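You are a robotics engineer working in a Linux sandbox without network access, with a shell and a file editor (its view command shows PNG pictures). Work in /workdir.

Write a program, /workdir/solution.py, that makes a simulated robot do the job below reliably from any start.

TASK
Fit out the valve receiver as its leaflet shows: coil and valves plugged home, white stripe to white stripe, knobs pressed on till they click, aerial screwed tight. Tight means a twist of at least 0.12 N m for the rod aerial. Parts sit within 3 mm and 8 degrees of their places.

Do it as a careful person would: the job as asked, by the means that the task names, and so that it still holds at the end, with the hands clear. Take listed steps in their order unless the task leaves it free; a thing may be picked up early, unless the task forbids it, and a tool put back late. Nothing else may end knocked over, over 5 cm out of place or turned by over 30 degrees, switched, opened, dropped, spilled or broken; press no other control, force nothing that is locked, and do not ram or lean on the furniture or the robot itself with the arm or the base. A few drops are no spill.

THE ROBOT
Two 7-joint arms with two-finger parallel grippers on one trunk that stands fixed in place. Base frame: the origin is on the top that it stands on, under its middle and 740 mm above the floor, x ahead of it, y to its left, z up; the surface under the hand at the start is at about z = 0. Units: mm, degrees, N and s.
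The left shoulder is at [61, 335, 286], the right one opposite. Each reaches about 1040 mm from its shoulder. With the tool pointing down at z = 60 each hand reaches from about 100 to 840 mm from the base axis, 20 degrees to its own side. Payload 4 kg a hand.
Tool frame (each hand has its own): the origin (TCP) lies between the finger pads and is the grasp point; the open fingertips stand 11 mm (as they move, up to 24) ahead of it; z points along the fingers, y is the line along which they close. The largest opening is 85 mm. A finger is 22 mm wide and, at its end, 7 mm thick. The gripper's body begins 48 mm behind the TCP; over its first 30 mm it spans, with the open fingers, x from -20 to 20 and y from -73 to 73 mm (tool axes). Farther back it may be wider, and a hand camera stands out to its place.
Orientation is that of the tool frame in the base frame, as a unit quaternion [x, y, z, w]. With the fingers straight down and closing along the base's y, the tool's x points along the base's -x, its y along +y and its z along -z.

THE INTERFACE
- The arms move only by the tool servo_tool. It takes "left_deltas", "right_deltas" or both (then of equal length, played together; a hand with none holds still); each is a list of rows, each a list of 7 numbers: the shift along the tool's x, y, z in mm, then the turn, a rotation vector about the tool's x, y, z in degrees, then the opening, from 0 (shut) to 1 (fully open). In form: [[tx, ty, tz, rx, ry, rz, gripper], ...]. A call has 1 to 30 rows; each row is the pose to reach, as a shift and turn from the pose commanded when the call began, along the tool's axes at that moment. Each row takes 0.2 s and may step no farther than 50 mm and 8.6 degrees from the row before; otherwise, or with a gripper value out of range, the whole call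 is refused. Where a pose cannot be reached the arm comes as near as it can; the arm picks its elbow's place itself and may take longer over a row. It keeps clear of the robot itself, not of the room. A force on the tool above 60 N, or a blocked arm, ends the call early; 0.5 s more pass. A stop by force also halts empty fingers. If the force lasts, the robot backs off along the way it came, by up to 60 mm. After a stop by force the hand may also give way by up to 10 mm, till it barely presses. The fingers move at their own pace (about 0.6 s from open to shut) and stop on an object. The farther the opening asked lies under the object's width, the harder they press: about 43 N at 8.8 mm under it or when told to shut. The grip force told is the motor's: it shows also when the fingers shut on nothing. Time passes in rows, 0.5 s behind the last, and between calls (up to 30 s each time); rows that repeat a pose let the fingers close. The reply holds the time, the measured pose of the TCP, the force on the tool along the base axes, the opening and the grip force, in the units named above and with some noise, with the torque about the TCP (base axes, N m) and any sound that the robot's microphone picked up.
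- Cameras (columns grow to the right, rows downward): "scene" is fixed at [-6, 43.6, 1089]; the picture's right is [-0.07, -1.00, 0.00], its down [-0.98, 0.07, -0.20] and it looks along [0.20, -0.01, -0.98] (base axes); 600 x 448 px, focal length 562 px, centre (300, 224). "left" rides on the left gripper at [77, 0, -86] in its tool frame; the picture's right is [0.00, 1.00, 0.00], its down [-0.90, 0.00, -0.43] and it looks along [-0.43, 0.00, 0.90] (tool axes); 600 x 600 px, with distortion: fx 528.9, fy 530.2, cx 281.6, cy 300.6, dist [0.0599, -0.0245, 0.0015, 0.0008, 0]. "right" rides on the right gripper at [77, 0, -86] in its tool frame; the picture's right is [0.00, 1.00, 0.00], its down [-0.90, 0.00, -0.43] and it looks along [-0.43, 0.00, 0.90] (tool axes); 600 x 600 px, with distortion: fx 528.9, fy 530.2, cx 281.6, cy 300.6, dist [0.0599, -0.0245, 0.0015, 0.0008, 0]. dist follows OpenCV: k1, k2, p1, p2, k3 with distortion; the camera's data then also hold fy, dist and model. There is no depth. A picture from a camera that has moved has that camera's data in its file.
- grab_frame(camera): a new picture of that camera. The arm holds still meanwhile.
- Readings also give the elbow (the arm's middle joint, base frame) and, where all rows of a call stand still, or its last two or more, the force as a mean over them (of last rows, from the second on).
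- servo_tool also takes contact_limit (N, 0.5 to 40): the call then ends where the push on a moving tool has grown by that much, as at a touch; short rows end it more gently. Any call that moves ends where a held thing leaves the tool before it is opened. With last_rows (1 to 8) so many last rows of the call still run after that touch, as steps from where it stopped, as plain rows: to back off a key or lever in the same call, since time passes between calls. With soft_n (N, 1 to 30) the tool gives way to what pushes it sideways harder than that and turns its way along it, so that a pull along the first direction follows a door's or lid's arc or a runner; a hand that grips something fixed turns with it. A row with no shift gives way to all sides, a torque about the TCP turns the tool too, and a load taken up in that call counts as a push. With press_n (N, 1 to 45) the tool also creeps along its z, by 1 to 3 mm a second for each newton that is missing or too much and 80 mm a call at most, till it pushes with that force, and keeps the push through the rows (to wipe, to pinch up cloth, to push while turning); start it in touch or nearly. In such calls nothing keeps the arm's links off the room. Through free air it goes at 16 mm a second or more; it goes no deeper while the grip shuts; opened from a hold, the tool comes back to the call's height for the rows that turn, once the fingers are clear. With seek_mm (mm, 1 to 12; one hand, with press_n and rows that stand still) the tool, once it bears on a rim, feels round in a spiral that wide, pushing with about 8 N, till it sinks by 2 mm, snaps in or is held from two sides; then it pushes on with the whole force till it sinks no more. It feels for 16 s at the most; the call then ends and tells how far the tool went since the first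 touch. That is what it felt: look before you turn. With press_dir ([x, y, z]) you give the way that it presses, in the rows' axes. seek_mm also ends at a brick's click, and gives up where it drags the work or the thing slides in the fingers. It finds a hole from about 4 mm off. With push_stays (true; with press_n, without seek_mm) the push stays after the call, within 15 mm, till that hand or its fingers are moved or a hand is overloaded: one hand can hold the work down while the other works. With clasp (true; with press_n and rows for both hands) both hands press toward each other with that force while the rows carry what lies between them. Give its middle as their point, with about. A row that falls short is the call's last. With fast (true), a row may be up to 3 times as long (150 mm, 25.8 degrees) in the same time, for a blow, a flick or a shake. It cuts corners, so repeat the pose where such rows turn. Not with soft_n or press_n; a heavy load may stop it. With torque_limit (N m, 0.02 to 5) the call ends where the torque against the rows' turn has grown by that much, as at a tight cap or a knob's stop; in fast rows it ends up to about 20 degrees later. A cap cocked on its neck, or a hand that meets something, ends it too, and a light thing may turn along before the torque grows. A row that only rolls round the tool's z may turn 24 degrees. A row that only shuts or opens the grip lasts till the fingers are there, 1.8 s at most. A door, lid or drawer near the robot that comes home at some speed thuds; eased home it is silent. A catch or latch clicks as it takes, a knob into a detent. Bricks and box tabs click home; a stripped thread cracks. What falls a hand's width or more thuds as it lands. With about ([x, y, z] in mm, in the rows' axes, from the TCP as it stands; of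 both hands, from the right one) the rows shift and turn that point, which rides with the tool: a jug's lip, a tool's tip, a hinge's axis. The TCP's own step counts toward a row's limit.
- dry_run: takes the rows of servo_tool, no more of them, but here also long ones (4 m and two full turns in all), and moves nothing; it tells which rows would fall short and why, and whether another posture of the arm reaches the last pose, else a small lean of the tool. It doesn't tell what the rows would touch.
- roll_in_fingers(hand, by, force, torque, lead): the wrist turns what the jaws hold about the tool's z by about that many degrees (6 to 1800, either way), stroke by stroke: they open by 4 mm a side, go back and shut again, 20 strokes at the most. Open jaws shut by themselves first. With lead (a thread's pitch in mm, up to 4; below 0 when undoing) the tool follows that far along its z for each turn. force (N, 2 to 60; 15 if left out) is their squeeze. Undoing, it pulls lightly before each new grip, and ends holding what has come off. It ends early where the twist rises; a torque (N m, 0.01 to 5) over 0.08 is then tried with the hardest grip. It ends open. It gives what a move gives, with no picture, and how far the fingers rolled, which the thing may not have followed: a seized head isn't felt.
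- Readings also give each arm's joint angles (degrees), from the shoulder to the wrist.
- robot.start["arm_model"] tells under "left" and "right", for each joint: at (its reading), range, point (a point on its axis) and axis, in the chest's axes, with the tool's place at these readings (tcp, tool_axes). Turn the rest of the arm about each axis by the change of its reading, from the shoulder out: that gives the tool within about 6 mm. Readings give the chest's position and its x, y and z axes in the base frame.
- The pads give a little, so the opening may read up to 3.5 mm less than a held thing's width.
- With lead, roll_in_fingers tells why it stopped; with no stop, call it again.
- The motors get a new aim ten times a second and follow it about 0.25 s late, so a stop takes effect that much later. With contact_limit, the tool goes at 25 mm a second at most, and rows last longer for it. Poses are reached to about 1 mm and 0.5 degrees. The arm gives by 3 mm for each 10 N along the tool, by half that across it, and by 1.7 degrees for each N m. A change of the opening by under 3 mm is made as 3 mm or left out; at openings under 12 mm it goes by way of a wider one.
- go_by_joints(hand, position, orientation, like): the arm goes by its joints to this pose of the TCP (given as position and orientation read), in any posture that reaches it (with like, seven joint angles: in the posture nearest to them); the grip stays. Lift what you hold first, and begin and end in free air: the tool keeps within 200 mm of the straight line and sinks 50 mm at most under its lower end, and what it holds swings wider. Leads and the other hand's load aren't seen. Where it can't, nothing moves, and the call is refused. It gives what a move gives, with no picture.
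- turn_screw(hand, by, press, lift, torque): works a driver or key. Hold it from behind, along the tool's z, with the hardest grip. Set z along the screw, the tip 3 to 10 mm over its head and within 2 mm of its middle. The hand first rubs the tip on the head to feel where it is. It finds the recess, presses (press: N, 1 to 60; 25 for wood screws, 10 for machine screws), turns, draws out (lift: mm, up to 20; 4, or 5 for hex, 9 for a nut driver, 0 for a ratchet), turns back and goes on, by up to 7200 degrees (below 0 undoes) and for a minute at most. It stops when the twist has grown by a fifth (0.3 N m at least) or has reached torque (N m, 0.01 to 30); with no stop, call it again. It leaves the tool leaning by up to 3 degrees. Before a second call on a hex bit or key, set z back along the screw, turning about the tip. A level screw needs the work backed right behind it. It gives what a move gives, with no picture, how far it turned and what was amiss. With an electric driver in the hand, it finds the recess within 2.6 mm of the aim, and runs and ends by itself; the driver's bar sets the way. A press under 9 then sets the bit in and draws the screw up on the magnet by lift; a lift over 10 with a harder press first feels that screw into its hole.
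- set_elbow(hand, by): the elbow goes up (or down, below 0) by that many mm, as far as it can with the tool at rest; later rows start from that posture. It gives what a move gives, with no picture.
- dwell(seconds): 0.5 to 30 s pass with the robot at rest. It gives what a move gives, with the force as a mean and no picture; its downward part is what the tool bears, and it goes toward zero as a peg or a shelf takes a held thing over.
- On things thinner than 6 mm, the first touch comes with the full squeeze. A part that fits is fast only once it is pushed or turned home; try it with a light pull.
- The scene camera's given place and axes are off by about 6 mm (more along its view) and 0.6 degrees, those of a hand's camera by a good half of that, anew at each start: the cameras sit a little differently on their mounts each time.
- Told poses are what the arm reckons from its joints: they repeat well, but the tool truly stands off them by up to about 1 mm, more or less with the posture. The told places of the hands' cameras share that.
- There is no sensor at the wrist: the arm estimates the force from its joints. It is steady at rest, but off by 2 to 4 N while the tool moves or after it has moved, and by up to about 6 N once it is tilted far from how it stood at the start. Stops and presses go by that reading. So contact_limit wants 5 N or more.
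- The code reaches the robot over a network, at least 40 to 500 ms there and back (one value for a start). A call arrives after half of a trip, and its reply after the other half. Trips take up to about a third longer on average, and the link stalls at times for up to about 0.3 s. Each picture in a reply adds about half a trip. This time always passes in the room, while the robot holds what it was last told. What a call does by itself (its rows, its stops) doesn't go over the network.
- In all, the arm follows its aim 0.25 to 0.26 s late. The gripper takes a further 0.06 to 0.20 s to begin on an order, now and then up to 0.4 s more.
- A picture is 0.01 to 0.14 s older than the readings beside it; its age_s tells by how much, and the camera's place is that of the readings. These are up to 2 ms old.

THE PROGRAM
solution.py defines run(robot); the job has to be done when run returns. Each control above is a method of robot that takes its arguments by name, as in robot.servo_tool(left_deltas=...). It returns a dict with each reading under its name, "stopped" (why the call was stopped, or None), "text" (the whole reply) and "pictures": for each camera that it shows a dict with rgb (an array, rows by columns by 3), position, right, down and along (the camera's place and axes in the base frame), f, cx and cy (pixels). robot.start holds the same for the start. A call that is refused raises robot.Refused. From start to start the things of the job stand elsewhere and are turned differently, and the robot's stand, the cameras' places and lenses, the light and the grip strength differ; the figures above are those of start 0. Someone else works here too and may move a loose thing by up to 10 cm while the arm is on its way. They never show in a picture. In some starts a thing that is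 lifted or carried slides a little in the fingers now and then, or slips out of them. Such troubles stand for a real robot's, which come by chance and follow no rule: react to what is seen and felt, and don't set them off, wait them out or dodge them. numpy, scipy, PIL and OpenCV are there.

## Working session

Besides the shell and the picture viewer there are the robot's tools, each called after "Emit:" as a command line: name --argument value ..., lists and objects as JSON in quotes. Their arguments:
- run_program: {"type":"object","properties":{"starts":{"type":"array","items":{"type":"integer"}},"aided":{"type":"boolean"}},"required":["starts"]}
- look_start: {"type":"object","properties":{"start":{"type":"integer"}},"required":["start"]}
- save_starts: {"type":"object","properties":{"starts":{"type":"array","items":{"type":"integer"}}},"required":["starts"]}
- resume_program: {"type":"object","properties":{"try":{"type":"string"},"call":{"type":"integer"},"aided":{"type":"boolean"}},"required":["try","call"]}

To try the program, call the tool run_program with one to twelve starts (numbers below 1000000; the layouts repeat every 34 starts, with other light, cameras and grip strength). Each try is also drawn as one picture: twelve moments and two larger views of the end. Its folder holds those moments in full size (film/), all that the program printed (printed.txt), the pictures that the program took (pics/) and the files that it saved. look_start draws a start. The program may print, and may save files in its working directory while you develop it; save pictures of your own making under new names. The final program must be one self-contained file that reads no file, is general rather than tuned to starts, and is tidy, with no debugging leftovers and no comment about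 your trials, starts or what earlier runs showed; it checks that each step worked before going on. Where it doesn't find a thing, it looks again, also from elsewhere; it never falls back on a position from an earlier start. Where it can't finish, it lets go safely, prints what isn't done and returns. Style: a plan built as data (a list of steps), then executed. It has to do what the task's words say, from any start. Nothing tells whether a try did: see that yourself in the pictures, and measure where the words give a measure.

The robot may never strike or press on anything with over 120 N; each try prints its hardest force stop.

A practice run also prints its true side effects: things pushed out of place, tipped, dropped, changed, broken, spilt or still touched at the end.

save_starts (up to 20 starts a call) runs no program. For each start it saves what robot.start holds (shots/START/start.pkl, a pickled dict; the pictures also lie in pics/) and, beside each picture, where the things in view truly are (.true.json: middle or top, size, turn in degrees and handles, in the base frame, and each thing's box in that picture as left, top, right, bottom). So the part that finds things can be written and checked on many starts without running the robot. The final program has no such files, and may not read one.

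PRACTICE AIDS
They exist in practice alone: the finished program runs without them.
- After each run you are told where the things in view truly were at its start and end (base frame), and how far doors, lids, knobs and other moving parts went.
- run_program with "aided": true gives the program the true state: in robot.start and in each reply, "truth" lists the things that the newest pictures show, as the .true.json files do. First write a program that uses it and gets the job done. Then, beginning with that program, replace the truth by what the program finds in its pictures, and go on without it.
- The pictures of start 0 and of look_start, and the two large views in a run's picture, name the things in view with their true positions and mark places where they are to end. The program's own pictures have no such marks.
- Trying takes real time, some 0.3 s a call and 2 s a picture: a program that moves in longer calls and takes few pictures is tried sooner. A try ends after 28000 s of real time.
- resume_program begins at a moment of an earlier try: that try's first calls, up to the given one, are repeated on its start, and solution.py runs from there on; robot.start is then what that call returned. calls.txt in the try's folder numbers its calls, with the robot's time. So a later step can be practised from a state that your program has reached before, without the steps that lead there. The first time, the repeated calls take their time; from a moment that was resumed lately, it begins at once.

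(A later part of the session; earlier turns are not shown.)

```bash
cd /workdir && tmp/L 025 2 270 460 175 | grep -v "pic \|dry" | head -150
```

```text
 270.2 #109 servo r [349.4 -42.5 306.9] J [3 7 -7 122 -60 59 24] F [0.4 -2.9 3.6] w 30.0 41.4 tz 0.35 
 271.5 #110 servo l [349.8 13.7 288.] J [15 10 1 124 -67 55 -59] F [1.5 -1.2 4.8] w 60.5 0.0 tz 0.02 
 272.9 #111 servo l [349.8 52.5 319.1] J [11 6 4 122 -61 63 -62] F [4.2 -1. 4.] w 60.5 0.2 tz -0.37 
 272.9 > line_up right
 272.9 > inspect right
 274.2 #112 servo l [349.8 52.4 319.] J [11 6 4 122 -61 63 -62] F [4.3 -1. 3.9] w 85.3 0.1 tz -0.4 
 275.6 #113 go_by l [350.1 47.4 315.5] J [14 4 2 118 -54 60 -72] F [2.5 1.3 3.7] w 85.3 0.1 tz -0.01 
 283.2 #114 go_by r [349.6 -42.1 316.3] J [13 5 0 118 -54 59 137] F [1.6 0.8 0.8] w 30.0 42.5 tz 0.3 
 291.5 #117 go_by r [350.3 -42.3 316.8] J [14 4 1 118 -54 59 17] F [0.9 -0.1 1.5] w 30.0 42.0 tz 0.25 
 299.4 #119 go_by r [350.4 -42.3 316.8] J [16 5 3 118 -54 59 -103] F [-0.4 -1.3 0.2] w 30.0 41.7 tz -0.04 
 299.4 stripe 108.5 0.41 [0.5 0.3 64.9] [-0.7 -1.3 -100.] [-0.3 -1. 2.1 0.2 0. -0.1]
 299.4 inspect right [0.6 0. 60.1] [-1. 0.2 -100.]
 304.6 #121 go_by l [350.2 334.5 329.9] J [7 -3 7 105 0 78 0] F [0.1 -0.9 0.8] w 85.3 0.1 tz -0.01 
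 313.1 #122 go_by r [234.2 -33. 257.4] J [28 7 -13 113 -23 61 32] F [1.9 0.7 -0.9] w 30.0 41.9 tz 0.13 
 320.8 #123 go_by r [206.5 -22.2 246.4] J [41 10 -28 109 7 62 167] F [0.7 0.6 0.6] w 30.0 41.5 tz -0.1 
 320.8 check_slip right [0.4 58.4 54.2]
 320.8 confirm_cabinet 0.79 [272.5 -52.8 87.6 -0.5 -0.8 2.5]
 322.6 #125 servo r [207.2 -21.4 186.6] J [42 16 -28 115 11 51 162] F [0.1 -0.4 1.6] w 30.0 41.7 tz -0.09 
 322.6 check_slip right [1.1 56.5 54.2]
 322.6 confirm_cabinet 0.79 [272.6 -52.9 87.5 -0.3 -0.8 2.5]
 324.3 #127 servo r [208.5 -22.6 170.2] J [44 17 -25 117 11 47 163] F [-0.9 -0.4 0.8] w 30.0 41.7 tz -0.11 
 327.2 #128 servo r [208. -22. 156.1] J [45 18 -25 119 12 45 162] F [0.8 0.6 -1.2] w 30.0 41.9 tz -0.02 {'cl': 6.0} STOP
 328.6 #129 servo r [208.1 -21.9 156.1] J [45 18 -25 119 12 45 162] F [-0.3 -0.1 1.3] w 30.0 41.8 tz 0.02 {'cl': 6.0} STOP
 328.6 standing_proud right [-0.3 0.6 9.5 0.1 0. 0.1]
 330.1 #130 servo r [208.7 -21.6 156.1] J [44 18 -25 118 12 45 162] F [-2.5 -1.3 10.8] w 30.0 42.6 tz 0.04 
 331.3 #131 servo r [208.7 -21.6 156.1] J [44 18 -25 119 12 44 162] F [-1.8 -1.8 13.4] w 30.0 41.8 tz 0.08 
 332.4 #132 servo r [208.5 -21.9 156.1] J [44 18 -25 119 12 44 162] F [-1.2 2.2 1.5] w 30.0 41.8 tz -0.01 
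 332.4 standing_proud right [0.1 0.7 9.5 0.3 -0. 0.2]
 332.4 standing_proud right [0.1 0.7 9.5 0.3 -0. 0.2]
 332.4 standing_proud right [0.1 0.7 9.5 0.3 -0. 0.2]
 334.0 #133 servo r [208.5 -21.7 156.1] J [44 18 -25 118 12 45 162] F [-1.8 -1.4 13.3] w 30.0 41.7 tz 0.11 
 335.5 #134 servo r [208.7 -21.4 155.9] J [44 18 -25 118 12 45 162] F [-1.8 -1.7 22.7] w 30.0 41.4 tz 0.19 
 337.0 #135 servo r [209.4 -20.3 155.6] J [45 19 -25 118 12 44 162] F [-1.6 -2.8 29.] w 30.0 41.8 tz 0.19 
 338.6 #136 servo r [210. -19. 154.1] J [45 19 -25 118 13 44 162] F [-1.4 -3.2 34.] w 30.0 41.6 tz 0.27 
 339.9 #137 servo r [210.5 -18.7 153.4] J [45 19 -25 119 13 44 161] F [-1.6 -0.8 35.6] w 30.0 41.7 tz 0.37 
 341.1 #138 servo r [210.7 -18. 150.7] J [45 19 -25 119 13 43 162] F [0.1 -3.1 33.1] w 30.0 42.2 tz 0.42 
 342.4 #139 servo r [210.5 -17.9 150.6] J [45 19 -25 119 13 43 161] F [1.2 -3.1 37.] w 30.0 42.2 tz 0.42 
 343.5 #140 servo r [210.5 -17.9 150.6] J [45 19 -25 119 13 43 161] F [-0.8 -3. 39.4] w 30.0 41.9 tz 0.41 
 345.3 #141 servo r [209.9 -19.3 151.] J [44 19 -26 119 13 43 161] F [2. 4.5 1.7] w 30.0 41.7 tz 0.26 
 345.3 check_hold right 0.57 [4. -0. 58.3] [-11.2 0.3 -99.4]
 345.3 standing_proud right [0.2 1.1 6.1 -4. 2.7 0.6]
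 347.5 #143 servo r [208.9 -22. 179.5] J [43 16 -27 116 10 49 163] F [-0.7 1. -0.4] w 30.0 42.1 tz -0.08 
 347.5 TROUBLE the red valve does not go into its place
 347.5 PRINT Trouble: the red valve does not go into its place.
 347.5 > recover 
 349.2 #144 servo r [208.7 -22.3 290.9] J [38 7 -29 103 4 70 170] F [-1.3 0.3 -1.4] w 30.0 42.2 tz -0.11 
 349.2 > push_home red valve
 349.2 > line_up right
 349.2 > inspect right
 353.5 #145 go_by r [350.4 -41.8 316.3] J [9 5 -4 118 -54 59 137] F [-1.2 -1. 0.9] w 30.0 41.9 tz -0.08 
 358.2 #146 go_by l [349.5 46.9 315.7] J [13 4 1 118 -54 59 -73] F [3. -0.8 4.5] w 85.3 0.0 tz -0.22 
 359.1 #147 go_by r [350.2 -41.5 316.3] J [9 5 -4 118 -54 59 137] F [-1.1 -1. 0.8] w 30.0 41.2 tz -0.07 
 367.4 #150 go_by r [350. -41.4 315.9] J [11 5 -2 118 -54 58 17] F [0.8 -0.3 1.4] w 30.0 42.2 tz 0.14 
 375.2 #152 go_by r [349.6 -41.3 316.7] J [14 5 0 118 -54 59 -103] F [1.2 -1.1 0.5] w 30.0 41.7 tz 0.14 
 375.2 stripe None 0.38 [4.1 -0.1 64.4] [-8.1 -0.4 -99.7] [-0.3 -1.2 2.4 0.1 -0. -0.]
 375.2 TROUBLE the stripe of the red valve does not show
 375.2 PRINT Trouble: the stripe of the red valve does not show.
 375.2 > recover 
 375.2 > push_home red valve
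 375.2 > line_up right
 375.2 > inspect right
 384.1 #156 go_by r [349.6 -41.1 316.3] J [11 5 -3 118 -53 58 16] F [2.2 -1. 0.9] w 30.0 41.5 tz 0.22 
 392.1 #158 go_by r [349.9 -41.2 316.3] J [7 5 -7 118 -53 58 136] F [1. -1. 0.6] w 30.0 41.7 tz 0.25 
 392.1 stripe None 0.39 [4.2 0. 63.7] [-8.5 -0.6 -99.6] [-0.4 -1.1 2.1 0.1 -0. -0.]
 392.1 TROUBLE the stripe of the red valve does not show
 392.1 PRINT Trouble: the stripe of the red valve does not show.
 392.1 > recover 
 392.1 > push_home red valve
 392.1 > line_up right
 392.1 > inspect right
 393.6 #160 go_by r [349.9 -41.2 316.4] J [7 5 -7 118 -53 58 136] F [1. -1. 0.6] w 30.0 42.4 tz 0.25 
 401.8 #163 go_by r [350. -41.1 316.2] J [9 5 -4 118 -53 58 17] F [-0.1 -0.7 1.] w 30.0 41.8 tz 0.05 
 409.7 #165 go_by r [349.9 -41.4 316.2] J [12 5 -2 118 -54 59 -103] F [-0.7 -0.2 1.1] w 30.0 42.2 tz 0.17 
 409.7 stripe 212.0 0.38 [4. 0.1 63.2] [-7.9 -0.9 -99.7] [-0.4 -1. 1.8 0. -0. -0.]
 409.7 inspect right [3.8 -0.1 59.5] [-7.8 0. -99.7]
 414.9 #167 go_by l [350.5 334.4 330.5] J [5 -3 6 105 0 78 0] F [1.8 0.6 0.9] w 85.3 0.1 tz 0.0 
 418.4 #168 go_by r [207.1 -22.5 245.9] J [60 7 -2 112 -3 59 -124] F [-0.6 1.1 -0.2] w 30.0 41.5 tz -0.01 
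 418.4 check_slip right [1. 57.7 55.8]
 418.4 confirm_cabinet 0.77 [272.6 -53.1 87.2 -0.5 -0.9 2.5]
 420.1 #170 servo r [207.5 -23.2 185.2] J [59 12 -3 119 -3 47 -124] F [1.7 0.7 0.7] w 30.0 41.5 tz -0.09 
 420.1 check_slip right [0.4 61.7 55.8]
 420.1 confirm_cabinet 0.73 [272.4 -53. 87.5 -0.5 -1. 2.4]
 421.7 #172 servo r [207.5 -23.5 169.5] J [59 14 -3 120 -3 44 -124] F [-1.1 -0.2 2.4] w 30.0 42.3 tz -0.06 
 424.5 #173 servo r [207.9 -22.9 156.7] J [59 15 -3 121 -3 41 -123] F [-1.5 0.4 1.3] w 30.0 41.9 tz 0.01 {'cl': 6.0} STOP
 425.9 #174 servo r [208. -22.9 156.7] J [59 15 -3 121 -3 41 -123] F [-0.5 -0.6 1.7] w 30.0 42.1 tz 0.01 {'cl': 6.0} STOP
 425.9 standing_proud right [-0.2 0.2 10.9 0.2 0. -0.1]
 427.6 #175 servo r [208.1 -22.9 156.6] J [59 15 -3 121 -3 41 -123] F [-1.2 -2.2 8.6] w 30.0 41.2 tz 0.01 
 428.9 #176 servo r [208.1 -22.8 156.6] J [59 15 -3 121 -3 41 -123] F [-1.7 -3.3 13.4] w 30.0 41.7 tz 0.02 
 430.2 #177 servo r [208.1 -22.8 156.7] J [59 15 -3 121 -3 41 -123] F [-1. -1. 4.1] w 30.0 41.7 tz 0.01 
 430.2 standing_proud right [-0.2 0.4 10.9 0.3 0.1 -0.1]
 447.4 #178 servo r [209.7 -22.2 156.8] J [58 15 -3 121 -4 41 -121] F [-3.8 2.7 7.9] w 30.0 41.7 tz -0.14 {'press_n': 14, 'seek_mm': 4} the right tool went since the first tou
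 447.4 standing_proud right [1.4 1.2 11. 0.5 0.2 1.7]
 447.4 check_hold right 0.61 [4.1 0. 58.3] [-11.5 -0.4 -99.3]
 447.4 standing_proud right [1.4 0.8 12.1 -1.5 -0.5 1.7]
 449.5 #180 servo r [210.8 -23.8 183.9] J [59 12 -3 118 -3 47 -122] F [0.1 1.4 -1.3] w 30.0 42.0 tz 0.08 
 449.5 TROUBLE the red valve does not go into its place
 449.5 PRINT Trouble: the red valve does not go into its place.
 449.5 > recover 
 451.3 #181 servo r [210.4 -23.9 290.6] J [58 4 -3 105 -3 68 -122] F [0.2 -0.5 -0.7] w 30.0 41.8 tz -0.19 
 451.3 > put_down right
 455.7 #182 go_by r [362. -208. 290.5] J [23 4 8 106 -7 71 -79] F [0. 2.2 0.2] w 30.0 41.7 tz -0.17 
 457.9 #183 servo r [361.8 -208.5 113.6] J [20 20 6 125 -15 36 -69] F [0. 1.6 0.6] w 30.0 41.6 tz -0.11 
```

```bash
cd /workdir && cat tmp/t29.py | head -40; cat tmp/pp.py; grep -h "stripe [0-9N]" runs/025_start*/log.txt | sed -E 's/ +/ /g' | cut -c1-70 | awk '{print $4}' | sort | uniq -c | tr '\n' ';'
```

```text
import sys; sys.path.insert(0,'dev')
from rp import *
d=sys.argv[1]; ns=[int(x) for x in sys.argv[2].split(',')]; half=float(sys.argv[3]); size=int(sys.argv[4]); cols=int(sys.argv[5])
m,F=fits(d,max(ns),lambda n,s,fn:n in ns and hasattr(s,'name') and '_sc' not in fn and 'judge' not in fn)
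ims=[]
for n in ns:
    c=[f for f in F if f[0]==n]
    if not c: continue
    f=c[-1] if 'check_hold' not in c[-1][1] and 'genexpr' not in c[-1][1] else max(c,key=lambda f:f[4].support)
    print(n,[(round(x[4].support,2),*np.round(x[4].pose[:3,3],1).tolist()) for x in c])
    ims+=[draw(m,f[2],f[4].pose,v,size,half,f'#{n} {f[1][:18]} {f[4].support:.2f}') for v in f[4].views[-4:]]
mont(ims,cols,'/workdir/tmp/a.png')
import sys; sys.path.insert(0,'dev')
from rp import *
d=sys.argv[1]; ns=[int(x) for x in sys.argv[2].split(',')]; size=int(sys.argv[3]) if len(sys.argv)>3 else 450; cols=int(sys.argv[4]) if len(sys.argv)>4 else 3
R=Replay(d); k=0; ims=[]; idx={}
for i,(n,a,r) in enumerate(R.calls):
    if isinstance(r,str): continue
    for c in r['pictures']: idx[i+1]=R.files[k]; k+=1
for n in ns:
    j=min(idx,key=lambda j:abs(j-n)); im=cv2.resize(cv2.imread(idx[j]),(size,size),interpolation=cv2.INTER_AREA); cv2.putText(im,f'#{j}',(3,14),0,0.5,(0,255,255),1); ims.append(im)
mont(ims,min(cols,len(ims)),'/workdir/tmp/a.png')
      2 0.21;      1 0.23;      2 0.25;      3 0.26;      1 0.27;      5 0.28;      5 0.29;      5 0.30;      3 0.31;     10 0.32;      2 0.33;      2 0.34;      4 0.35;      1 0.36;      5 0.37;      5 0.38;      3 0.39;      2 0.40;      2 0.41;      1 0.42;      1 0.43;      1 0.47;      1 0.48;      1 0.68;      1 0.69;      2 0.70;      1 0.72;
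```

```bash
cd /workdir && python tmp/pp.py runs/025_start2 116,118,120,181 450 3 2>&1 | tail -3; ls runs/025_start2/pics | head -5; cat dev/rp.py
```

```text
000_left.json
000_left.png
000_right.json
000_right.png
000_scene.json
"""offline replay: exec(open) the run's own solution.py (or current dev source) against its recorded replies"""
import sys,pickle,glob,cv2,numpy as np,types,os
sys.path.insert(0,'/workdir/dev'); sys.path.insert(0,'/workdir/tmp')
from mont import mont
class Refused(Exception): pass
class End(BaseException): pass
class Replay:
    Refused=Refused
    def __init__(s,d,upto=None):
        s.d=d; r=pickle.load(open(d+'/rec.pkl','rb')); s.start=r['start']; s.calls=r['calls']; s.n=0; s.upto=upto or len(s.calls)
        s.files=sorted((f for f in glob.glob(d+'/pics/*.png') if not os.path.basename(f).startswith('000_')),key=lambda f:int(os.path.basename(f).split('_')[0])); s.k=0
    def __getattr__(s,name):
        def call(**k):
            if s.n>=s.upto: raise End
            n,a,r=s.calls[s.n]; s.n+=1
            if n!=name: print('DIVERGED at',s.n,n,name); raise End
            if isinstance(r,str): raise Refused(r)
            r=dict(r); r['pictures']={c:dict(p) for c,p in r['pictures'].items()}
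            for c,p in r['pictures'].items():
                p['rgb']=cv2.imread(s.files[s.k])[...,::-1]; s.k+=1
            return r
        return call
def module(path):
    m=types.ModuleType('m'); sys.modules['m']=m; exec(compile(open(path).read(),path,'exec'),m.__dict__); return m
def draw(m,shape,T,v,size=300,half=75,text=''):
    L=v.at(m.inverse(T)@v.pose); P,D=shape.edges(L.pose[:3,3]); uv,ok=L.sees(P)
    c0=np.array([[0,0,shape.middle]]); c=L.sees(c0)[0][0]; h=half*v.focal[0]/np.linalg.norm(L.pose[:3,3]-c0); s=size/2/h
    im=cv2.warpAffine(v.rgb[...,::-1].astype(np.uint8),np.array([[s,0,size/2-s*c[0]],[0,s,size/2-s*c[1]]]),(size,size),flags=cv2.INTER_CUBIC)
    for u,o in zip((uv-c)*s+size/2,ok): cv2.circle(im,(int(u[0]*8),int(u[1]*8)),3,(0,255,0) if o else (0,0,255),-1,cv2.LINE_AA,3)
    cv2.putText(im,text,(3,12),0,0.42,(0,255,255),1)
    return im
def fits(d,upto=None,keep=lambda n,shape,fn:True):
    """replays and returns the module and all fits as (call number, caller, shape, start, result, views)"""
    m=module(d+'/solution.py'); R=Replay(d,upto); out=[]; f0=m._fit0
    def f(shape,start,views,*a,**k):
        r=f0(shape,start,views,*a,**k); fr=sys._getframe(2); names=[]
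        while fr and len(names)<4: names.append(fr.f_code.co_name); fr=fr.f_back
        fn='<'.join(names)
        if keep(R.n,shape,fn): out.append((R.n,fn,shape,start,r,views))
        return r
    m._fit0=f; m._bi=types.SimpleNamespace(print=lambda *a:None)
    try: m.run(R,save=False)
    except End: pass
    return m,out
if __name__=='__main__':
    d=sys.argv[1]; ns=[int(x) for x in sys.argv[2].split(',')]; name=sys.argv[3]; half=float(sys.argv[4]) if len(sys.argv)>4 else 70
    m,F=fits(d,max(ns),lambda n,s,fn:n in ns and name in getattr(s,'name','cab') and '_sc' not in fn)
    ims=[]
    for n in ns:
        c=[f for f in F if f[0]==n]
        if c:
            f=c[-1] if 'check_hold' not in c[-1][1] else max(c,key=lambda f:f[4].support)
            ims+=[draw(m,f[2],f[4].pose,v,400,half,f'#{n} {f[1][:24]} {f[4].support:.2f}') for v in f[4].views[-4:]]
    mont(ims,min(4,len(ims)),'/workdir/tmp/a.png')
```

```bash
cd /workdir && python tmp/t29.py runs/025_start2 120,166 45 330 3
```

```text
120 [(np.float64(0.7), 0.6, -0.0, 60.3), (np.float64(0.7), 0.6, -0.0, 60.3), (np.float64(0.7), 0.6, -0.0, 60.2), (np.float64(0.41), 0.5, 0.3, 64.9), (np.float64(0.73), 0.6, 0.0, 60.1), (np.float64(0.54), 0.7, 0.1, 59.3)]
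166 [(np.float64(0.68), 3.8, -0.2, 59.6), (np.float64(0.68), 3.8, -0.2, 59.6), (np.float64(0.68), 3.8, -0.2, 59.6), (np.float64(0.38), 4.0, 0.1, 63.2), (np.float64(0.6), 3.8, -0.1, 59.5), (np.float64(0.56), 3.5, -0.1, 58.2)]
```

View /workdir/tmp/a.png

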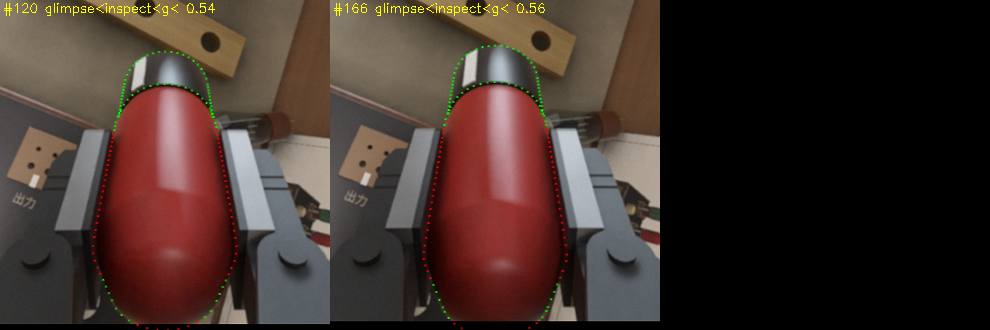

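```bash
cd /workdir && sed -e "s/and 'judge' not in fn/and 'judge' not in fn and 'glimpse' not in fn/" tmp/t29.py > tmp/t29b.py && python tmp/t29b.py runs/025_start2 120,166 45 400 3; tmp/L 025 2 500 720 175 | grep -v "pic \|dry\|go_by" | grep -A40 "> line_up" | head -90
```

```text
120 [(np.float64(0.7), 0.6, -0.0, 60.3), (np.float64(0.7), 0.6, -0.0, 60.3), (np.float64(0.7), 0.6, -0.0, 60.2), (np.float64(0.41), 0.5, 0.3, 64.9), (np.float64(0.73), 0.6, 0.0, 60.1)]
166 [(np.float64(0.68), 3.8, -0.2, 59.6), (np.float64(0.68), 3.8, -0.2, 59.6), (np.float64(0.68), 3.8, -0.2, 59.6), (np.float64(0.38), 4.0, 0.1, 63.2), (np.float64(0.6), 3.8, -0.1, 59.5)]
 538.5 > line_up right
 538.5 > inspect right
 564.4 stripe 273.5 0.70 [3.4 0.1 66.9] [-5.2 -0.3 -99.9] [-0.4 -1.4 2.8 -0.5 -0. 0.]
 564.4 inspect right [3.4 0. 66.7] [-5.2 -0.2 -99.9]
 578.6 check_slip right [0.2 59.4 58.7]
 578.6 confirm_cabinet 0.70 [272.5 -52.4 87.7 -0.2 -1. 2.3]
 580.3 #228 servo r [207.1 -21.9 193.1] J [65 14 -3 114 5 54 49] F [-1.5 -1.8 0.7] w 30.0 42.1 tz -0.04 
 580.3 check_slip right [0.8 62. 58.7]
 580.3 confirm_cabinet 0.70 [272.6 -52.6 87.5 0.1 -0.9 2.4]
 581.9 #230 servo r [207.4 -22.5 177.6] J [65 15 -3 116 5 51 49] F [0. -0.5 -0.4] w 30.0 42.1 tz -0.05 
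 584.6 #231 servo r [207.8 -22.4 162.5] J [65 17 -3 117 5 48 48] F [-1.5 -1.7 3.4] w 30.0 41.3 tz -0.15 {'cl': 6.0} STOP
 586.3 #232 servo r [207.9 -22.3 158.9] J [65 17 -3 117 6 47 48] F [-1.6 0.8 0.3] w 30.0 42.0 tz -0.14 {'cl': 6.0} STOP
 587.8 #233 servo r [207.9 -22.2 158.3] J [65 17 -3 117 6 47 48] F [-1.8 0. 1.] w 30.0 41.9 tz 0.08 {'cl': 6.0} STOP
 587.8 standing_proud right [-0.2 0.1 5. 0. -0. -0.1]
 589.4 #234 servo r [207.9 -22.1 157.8] J [65 18 -3 117 6 47 48] F [-2.5 -1.6 8.7] w 30.0 41.9 tz 0.07 
 590.7 #235 servo r [207.8 -21.8 157.3] J [65 18 -3 117 6 47 48] F [-1.8 -1.6 11.2] w 30.0 41.3 tz 0.06 
 592.0 #236 servo r [207.8 -21.7 156.8] J [65 18 -3 117 6 47 48] F [-2.2 -2.2 13.] w 30.0 41.5 tz 0.08 
 593.2 #237 servo r [207.8 -21.8 156.8] J [65 18 -3 117 6 47 48] F [-1.6 -0.7 4.7] w 30.0 41.5 tz 0.09 
 593.2 standing_proud right [-0.2 0.4 3.5 -0.1 -0.1 -0.]
 593.2 standing_proud right [-0.2 0.4 3.5 -0.1 -0.1 -0.]
 593.2 standing_proud right [-0.2 0.4 3.5 -0.1 -0.1 -0.]
 594.7 #238 servo r [208. -21.9 156.4] J [65 18 -3 117 6 47 48] F [-2.2 -2.3 13.8] w 30.0 41.9 tz 0.08 
 596.2 #239 servo r [207.8 -22. 152.] J [65 18 -3 118 6 46 48] F [-0.5 -1.9 13.1] w 30.0 41.8 tz -0.09 heard: snap
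 597.3 #240 servo r [207.8 -22.1 152.] J [65 18 -3 118 6 46 48] F [0.3 0.1 5.3] w 30.0 41.6 tz -0.08 
 598.5 #241 servo r [208. -22.2 151.1] J [65 18 -3 118 6 46 48] F [-0.8 0.4 3.3] w 42.4 0.1 tz -0.18 
 600.4 #242 servo r [207.8 -22.1 181.2] J [64 15 -4 115 5 52 49] F [-1.6 1. -0.9] w 42.4 0.1 tz -0.29 
 601.8 #243 servo r [207.7 -22.1 243.3] J [63 10 -5 108 4 63 50] F [-2.6 0.1 -0.3] w 42.4 0.0 tz -0.1 
 601.8 > push_home gold valve
 601.8 > pick_up gold valve
 601.8 > close_in gold valve
 601.8 choose_grasp gold valve right cost 10 w 29/49 at [381.7 -400.1 39.1] lean 0 on part [-13.4 0. 11.]
 603.5 #244 servo r [207.7 -22.1 243.2] J [63 10 -5 108 4 63 50] F [-2.8 0.5 -0.4] w 49.6 0.1 tz -0.1 
 603.5 > look_twice right
 610.2 confirm orange knob True 0.60 [507.1 -360.9 10.] [-1 1 100]
 610.2 confirm gold valve True 0.53 [379.5 -388.1 24.6] [18 -98 -2]
 610.2 confirm gold valve True 0.53 [379.5 -388.1 24.6] [18 -98 -2]
 610.2 choose_grasp gold valve right cost 10 w 29/49 at [381.5 -399.2 37.8] lean 1 on part [-13.4 0. 11.]
 612.4 #252 servo r [381.5 -400.3 244.8] J [-12 7 2 111 -1 62 114] F [-0.4 0.8 -0.3] w 49.6 0.0 tz -0.08 
 614.4 #253 servo r [381.1 -400.3 97.6] J [-13 23 0 125 -2 33 115] F [-0.8 -1. 0.6] w 49.6 0.0 tz 0.0 
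 614.4 confirm orange knob True 0.60 [507.2 -360.9 9.9] [-2 1 100]
 614.4 confirm gold valve True 0.49 [379.7 -387.9 26.] [17 -98 -3]
--
 652.1 > line_up left
 652.1 > inspect left
 653.4 #272 servo r [350.3 -44.7 319.3] J [13 4 1 118 -54 60 -72] F [0.1 -0.3 -0.9] w 85.3 0.3 tz 0.08 
 654.6 #273 servo r [350.2 -47.6 315.1] J [13 5 1 118 -54 60 -72] F [-2.2 -2.1 2.6] w 85.3 0.1 tz -0.01 
 678.3 stripe 170.0 0.47 [-0.8 -1. 64.4] [0.3 1.4 -100.] [-0.3 -0.8 1.5 0. 0.1 -0.4]
 678.3 inspect left [-0.9 -0.6 60.7] [1.2 0.2 -100.]
 696.0 check_slip left [1.7 57.5 59.3]
 696.0 confirm_cabinet 0.81 [273. -52.8 87.3 -0.2 -1.2 2.4]
 697.8 #285 servo l [270.5 -19.4 187.2] J [60 20 0 105 2 54 -73] F [1.9 1.2 1.4] w 30.0 41.2 tz 0.07 
 697.8 check_slip left [0.4 64.8 59.3]
 697.8 confirm_cabinet 0.70 [272.7 -53. 87.2 -0.3 -1.4 2.4]
 699.3 #287 servo l [269.3 -19.6 172.] J [60 22 0 107 2 50 -74] F [0.9 0.6 3.1] w 30.0 41.8 tz 0.02 
 702.2 #288 servo l [270.8 -19.6 156.8] J [60 23 0 108 2 48 -73] F [2.1 -1.5 -0.2] w 30.0 42.2 tz 0.0 {'cl': 6.0} STOP
 703.6 #289 servo l [270.8 -19.4 156.2] J [60 23 0 108 2 48 -73] F [2.4 0.8 2.3] w 30.0 41.4 tz -0.03 {'cl': 6.0} STOP
 703.6 standing_proud left [1. 0.8 8.4 0.1 -0. -0.3]
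 705.1 #290 servo l [270.8 -19.8 155.9] J [60 23 0 108 2 48 -73] F [1.6 3.3 9.4] w 30.0 42.2 tz -0.04 
 706.3 #291 servo l [270.8 -19.7 155.] J [60 23 0 108 2 48 -73] F [0.7 2.3 12.] w 30.0 42.0 tz -0.05 
 707.4 #292 servo l [270.8 -19.8 155.] J [60 23 0 108 2 48 -73] F [1.6 2.2 7.4] w 30.0 41.5 tz -0.06 
 707.4 standing_proud left [1. 0.5 7.2 0.3 -0.1 -0.3]
 707.4 standing_proud left [1. 0.5 7.2 0.3 -0.1 -0.3]
 707.4 standing_proud left [1. 0.5 7.2 0.3 -0.1 -0.3]
 708.9 #293 servo l [271. -19.5 154.5] J [60 23 0 108 2 48 -73] F [-0.4 5. 13.6] w 30.0 41.7 tz -0.1 
 710.5 #294 servo l [271. -19.6 149.6] J [60 24 0 108 2 47 -73] F [-0.4 3.9 12.3] w 30.0 42.0 tz -0.06 heard: snap
 711.6 #295 servo l [271. -19.6 149.6] J [60 24 0 108 2 47 -73] F [0.4 2.5 6.1] w 30.0 41.7 tz -0.05 
 712.7 #296 servo l [270.9 -19.7 148.4] J [60 24 0 108 2 46 -73] F [-0.1 1.6 5.2] w 42.4 0.1 tz 0.03 
 714.2 #297 servo l [270.1 -20. 178.5] J [60 21 0 106 2 52 -73] F [1. 0.3 0.] w 42.4 0.1 tz -0.04 
 715.5 #298 servo l [270.7 -20.7 242.9] J [60 17 0 99 2 63 -73] F [0.9 0.7 1.] w 42.4 0.0 tz -0.05 
 715.5 > push_home silver valve
 715.5 > pick_up silver valve
 715.5 > close_in silver valve
 715.5 choose_grasp silver valve left cost 11 w 29/49 at [367.5 265.8 37.7] lean 4 on part [-16.4 0. 11.]
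 717.0 #299 servo l [270.7 -20.7 242.6] J [60 17 0 99 2 63 -72] F [0.9 0.6 0.9] w 49.6 0.1 tz -0.03 
 717.0 > look_twice left
```

View /workdir/tmp/a.png

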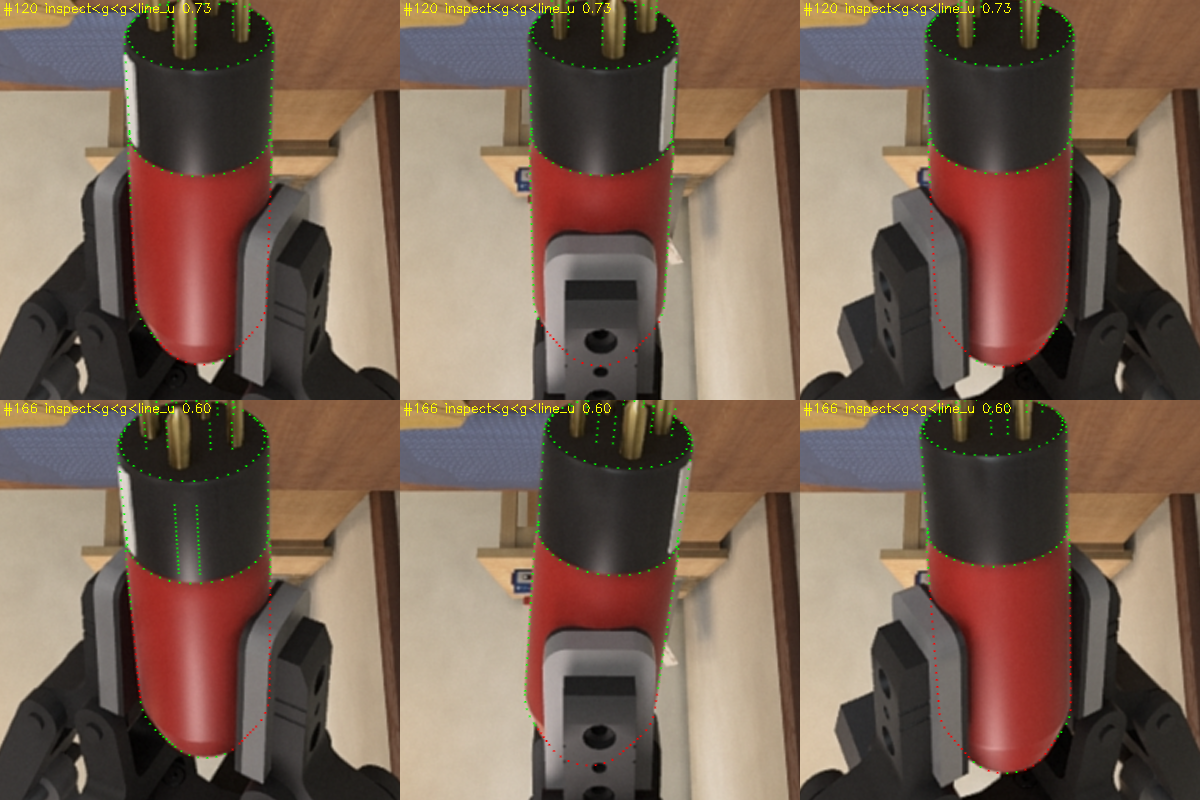

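```bash
cd /workdir && cat tmp/t30.py; python tmp/t30.py 025 2>&1 | cut -c1-200 | head -100
```

```text
import re,sys,glob
for f in sorted(sum((glob.glob(f'runs/{r}_start*/log.txt') for r in sys.argv[1:]),[])):
    L=open(f).read().split('\n'); name=None; out=None
    for i,l in enumerate(L):
        m=re.search(r'> push_home (\w+)',l)
        if m: name=m[1]
        if 'standing_proud' in l and out is None and 'cl' in L[i-1].replace('contact_limit','cl') and 'servo' in L[i-1]:
            v=[float(x) for x in re.search(r'\[(.*)\]',l)[1].split()]
            z0=float(re.search(r'\[(.*?)\]',L[i-1])[1].split()[2]); s=f'{f[5:-8]} {name} '
            for k in range(i-1,min(i+40,len(L))):
                if 'servo' in L[k]:
                    z=float(re.search(r'\[(.*?)\]',L[k])[1].split()[2]); F=[float(x) for x in re.search(r'F \[(.*?)\]',L[k])[1].split()]
                    if z-z0+v[2]>20 : break
                    s+=f'{z-z0+v[2]:.1f}/{F[2]:.0f}'+(f'~{(F[0]**2+F[1]**2)**.5:.0f}' if (F[0]**2+F[1]**2)>64 else '')+('*' if 'heard' in L[k] else '')+('S' if 'seek_mm' in L[k] else '')+' '
            if 'aerial' not in ' '.join(L[max(0,i-60):i]): print(s)
025_start0 green 6.9/-1 6.6/6 4.9/9 4.1/11 4.0/12 4.1/3 3.9/12 2.7/19 -1.3/19* -1.3/4 -2.0/0 
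025_start0 red 4.2/-1 3.9/7 2.9/11 2.7/12 2.8/3 2.6/13 -1.8/13* -1.7/2 -2.5/-0 
025_start1 green 4.7/-0 4.7/8 3.7/10 3.3/11 3.4/12 3.4/2 3.4/10 2.3/15 -1.6/18* -1.6/4 -2.6/1 
025_start1 red 8.7/2 7.4/6 4.4/7 4.3/10 3.8/11 3.3/12 3.3/4 2.9/12 -1.9/11* -1.9/7 -2.0/1 
025_start1 gold 5.3/-0 5.1/7 3.9/11 3.7/12 3.6/4 3.6/11 -1.0/11* -1.0/4 -2.3/1 
025_start1 silver 5.8/1 5.7/8 4.5/11 4.3/11 4.0/13 4.0/4 4.0/12 3.0/16 -0.5/17* -0.5/4 -1.6/2 
025_start1 clear 5.9/1 5.8/6 5.4/9 4.8/11 4.6/12 4.7/4 4.7/9 4.0/16 -0.1/15* -0.2/4 -0.8/1 
025_start1 cream 0.4/3 0.3/10 0.2/12 0.3/5 0.2/12 0.1/20 -0.1/27 -0.9/31 -3.0/31 -5.1/30 -4.8/3 -6.4/0 
025_start10 green 8.3/-0 8.3/6 6.2/8 6.2/10 6.2/11 5.9/10 5.8/12 5.8/2 5.7/8 5.1/12 4.5/16 3.8/20 -0.2/22* -0.2/2 -1.4/-2 
025_start10 red 6.0/0 5.4/8 4.5/9 3.9/12 4.0/2 3.8/12 -0.3/10* -0.3/2 -1.5/0 
025_start10 gold 9.1/1 8.3/6 6.1/7 5.1/9 4.7/11 4.2/12 4.5/4 4.2/10 0.1/10* 0.1/4 0.0/-0 
025_start10 silver 8.5/-0 5.4/3 3.0/7 2.8/10 2.7/12 2.9/5 2.7/14 2.7/21 2.7/31 2.2/37 1.8/39 2.1/4 3.3/-1 
025_start10 silver 5.5/0 4.3/5 1.8/9 1.4/10 1.0/13 1.8/6 0.7/14 -2.8/15* -1.9/8 -1.2/0 
025_start13 red 6.3/-2 6.1/6 4.9/10 4.4/12 4.2/12 4.2/2 4.2/11 0.4/10* 0.4/3 -1.3/-0 
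025_start13 gold 11.0/1 10.9/9 10.5/10 9.7/11 8.7/12 9.0/4 8.9/11 6.8/16 5.1/20 0.2/18* 0.2/3 -0.6/1 
025_start13 silver 4.7/3 4.7/9 4.6/11 4.6/13 4.6/7 4.6/15 4.6/21 4.6/29 4.1/33 4.0/37 3.9/35 3.9/39 4.1/5 
025_start13 silver 6.1/1 5.6/8 4.9/9 4.1/11 3.9/12 3.9/2 3.9/11 -0.3/10* -0.3/3 -1.9/0 
025_start13 clear 6.5/0 6.5/6 6.1/10 6.1/12 6.1/1 6.1/8 5.2/14 0.3/11* 0.3/2 -0.1/-0 
025_start13 cream 1.8/7 1.8/12 1.8/10 1.6/18 1.5/26 1.1/31 -1.6/32 -3.6/32 -3.3/9 -3.3/2 
025_start13 orange 1.4/1 1.2/10 1.2/13 1.3/6 1.2/13 0.3/21* 0.4/3 0.3/-3 
025_start17 green 7.3/0 7.3/8 6.9/12 6.9/4 6.4/14 5.3/18 0.9/19* 0.9/4 0.9/1 
025_start17 red 6.0/1 5.8/8 5.2/9 4.7/10 3.8/12 3.8/3 3.8/10 -0.6/11* -0.6/4 -1.7/1 
025_start17 gold 5.2/1 5.2/7 4.5/10 4.1/13 4.1/2 4.1/10 3.3/16 -0.8/15* -0.8/2 -0.8/2 
025_start17 silver 5.7/3 4.5/9 4.0/10 2.0/9 1.9/12 1.9/5 1.5/13 -3.7/11* -3.7/5 -4.3/2 
025_start17 clear 4.9/2 4.9/10 4.6/11 3.7/13 3.6/6 3.4/14 -1.0/10* -1.0/4 -2.0/2 
025_start17 cream 0.7/4 0.6/11 0.6/14 0.6/6 0.5/16 0.3/26 -1.5/31* -1.6/6 -2.8/2 
025_start17 orange 1.1/5 1.0/11 1.0/13 1.1/4 1.0/13 0.9/22 0.2/29 -2.4/30 -4.4/32* -4.4/4 -4.4/1 
025_start2 red 9.5/1 9.5/11 9.5/13 9.5/2 9.5/13 9.3/23 9.0/29 7.5/34 6.8/36 4.1/33 4.0/37 4.0/39 4.4/2 
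025_start2 red 10.9/2 10.8/9 10.8/13 10.9/4 11.0/8S 
025_start2 red 5.0/1 4.5/9 4.0/11 3.5/13 3.5/5 3.1/14 -1.3/13* -1.3/5 -2.2/3 
025_start2 gold 8.4/2 8.1/9 7.2/12 7.2/7 6.7/14 1.8/12* 1.8/6 0.6/5 
025_start2 silver 3.7/2 3.7/8 3.1/12 3.1/4 3.0/12 -1.4/10* -1.4/4 -2.7/3 
025_start2 clear 5.0/0 4.8/8 4.0/9 3.5/12 3.5/4 3.5/12 2.4/16 -1.2/16* -1.2/3 -2.1/1 
025_start2 cream 0.6/3 0.4/10 0.4/12 0.5/4 0.4/12 0.2/20 0.1/28 -0.7/32 -2.6/33* -2.6/6 -3.7/4 
025_start2 orange 15.6/0 15.6/10 15.6/12 15.6/2 15.5/8S 
025_start29 green 10.7/0 10.4/8 9.9/10 9.6/12 7.9/10 7.8/12 7.8/3 7.8/11 7.1/16 6.3/22 5.3/29 1.1/28* 1.2/5 0.1/2 
025_start29 red 13.3/2 12.4/6 11.5/6 9.4/7 8.9/9 7.9/11 7.7/13 7.7/3 7.7/8 7.2/13 3.4/16* 3.4/5 3.3/0 
025_start29 gold 12.3/2 12.2/8 11.7/8 10.5/11 10.2/11 9.7/12 10.2/4 7.9/8~8S 7.8/14~8 7.5/20 7.2/26 6.9/30 6.5/35 6.1/36 5.9/37 1.1/32* 1.6/12~11 1.5/-1 
025_start29 silver 13.9/-1 13.0/6 11.3/8 9.2/8 9.1/12 9.1/4 8.7/11 7.2/12 3.2/14* 3.2/2 1.5/-0 
025_start3 green 10.4/0 9.1/9 8.5/10 7.9/11 6.3/8 6.2/13 6.3/2 6.2/13 5.0/20 3.5/27 -0.2/27* -0.1/3 -1.4/-0 
025_start3 red 5.6/0 5.6/9 5.0/10 4.5/12 4.5/2 4.5/10 0.2/9* 0.2/3 -1.2/0 
025_start3 gold 11.3/2 11.1/8 9.8/9 8.6/11 6.8/10 6.8/12 6.8/4 6.8/14 4.8/19 0.7/19* 0.7/4 -0.5/0 
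025_start3 silver 4.3/-0 4.3/5 3.7/9 3.3/11 2.9/12 2.9/2 2.9/8 2.4/14 -1.1/14* -1.1/2 -1.9/0 
025_start3 clear 5.3/3 5.3/8 4.9/10 4.1/11 4.1/11 3.6/13 3.6/5 3.6/9 2.9/15 -1.1/14* -1.1/4 -2.1/2 
025_start3 cream 0.7/3 0.4/12 0.5/5 0.3/14 -0.1/24 -1.4/30* -1.3/4 -2.6/0 
025_start6 green 10.4/1 10.3/8 8.1/9 7.7/12 7.7/4 7.7/11 6.6/19 2.1/19* 2.1/5 0.9/2 
025_start6 red 11.1/2 9.7/8 9.2/7 7.3/12 7.3/7 7.0/12 5.2/18 1.3/18* 1.4/6 1.3/1 
025_start6 silver 4.6/2 4.5/9 4.1/12 4.1/3 3.9/12 -0.6/9* -0.7/5 -1.0/1 
025_start6 clear 5.9/0 5.5/10 5.0/12 5.0/4 4.5/13 -0.7/10* -0.7/5 -1.8/2 
025_start6 cream 0.7/4 0.6/11 0.6/12 0.7/5 0.5/14 0.4/24 -0.5/30 -4.0/30 -3.9/5 -5.3/1 
025_start7 green 7.6/1 7.1/7 5.3/6 5.0/11 4.8/11 4.4/12 4.4/2 4.3/10 3.6/15 2.4/22 -1.1/20* -1.0/2 -2.3/-1 
025_start7 red 9.4/1 7.3/6 5.2/6 4.3/10 3.7/11 3.3/12 3.3/5 3.0/13 -1.4/12* -1.5/4 -1.6/-1 
025_start7 gold 8.6/-0 7.4/6 5.5/9 4.7/10 4.2/12 4.2/2 4.2/11 -0.7/9* -0.7/2 -2.1/-1 
025_start7 silver 5.4/2 5.4/8 4.7/9 4.1/10 4.0/12 4.0/4 4.0/9 3.2/15 -0.8/15* -0.8/2 -2.1/1 
025_start7 clear 6.2/1 5.8/7 5.4/9 4.8/11 4.7/11 4.4/13 4.4/3 4.4/10 3.6/15 -0.3/15* -0.2/3 -1.1/1 
025_start7 cream 0.7/1 0.5/8 0.4/10 0.4/12 0.6/2 0.5/9 -0.3/13* -0.3/1 -0.4/-2 
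025_start7 orange 0.7/4 0.6/10 0.6/11 0.6/13 0.7/4 0.6/12 0.5/18 0.3/25 -0.3/31* -0.3/5 -0.3/2 
025_start9 red 6.4/0 6.1/7 5.5/9 5.0/10 4.6/12 4.6/3 4.6/10 4.1/14 -0.0/13* -0.0/2 -1.3/-1 
025_start9 silver 4.7/-1 4.0/6 3.3/9 2.8/12 2.8/2 2.7/11 -1.7/9* -1.7/3 -2.8/-1 
025_start9 clear 7.4/-2 6.3/4 5.0/9 4.8/10 4.5/12 4.5/-0 4.6/8 0.3/7* 0.3/-1 0.2/-1 
025_start9 cream 0.7/2 0.6/7 0.6/10 0.6/12 0.7/3 0.6/9 0.5/15 0.4/20 0.3/25 -1.0/27 -3.9/28* -3.9/4 -5.3/-1 
```

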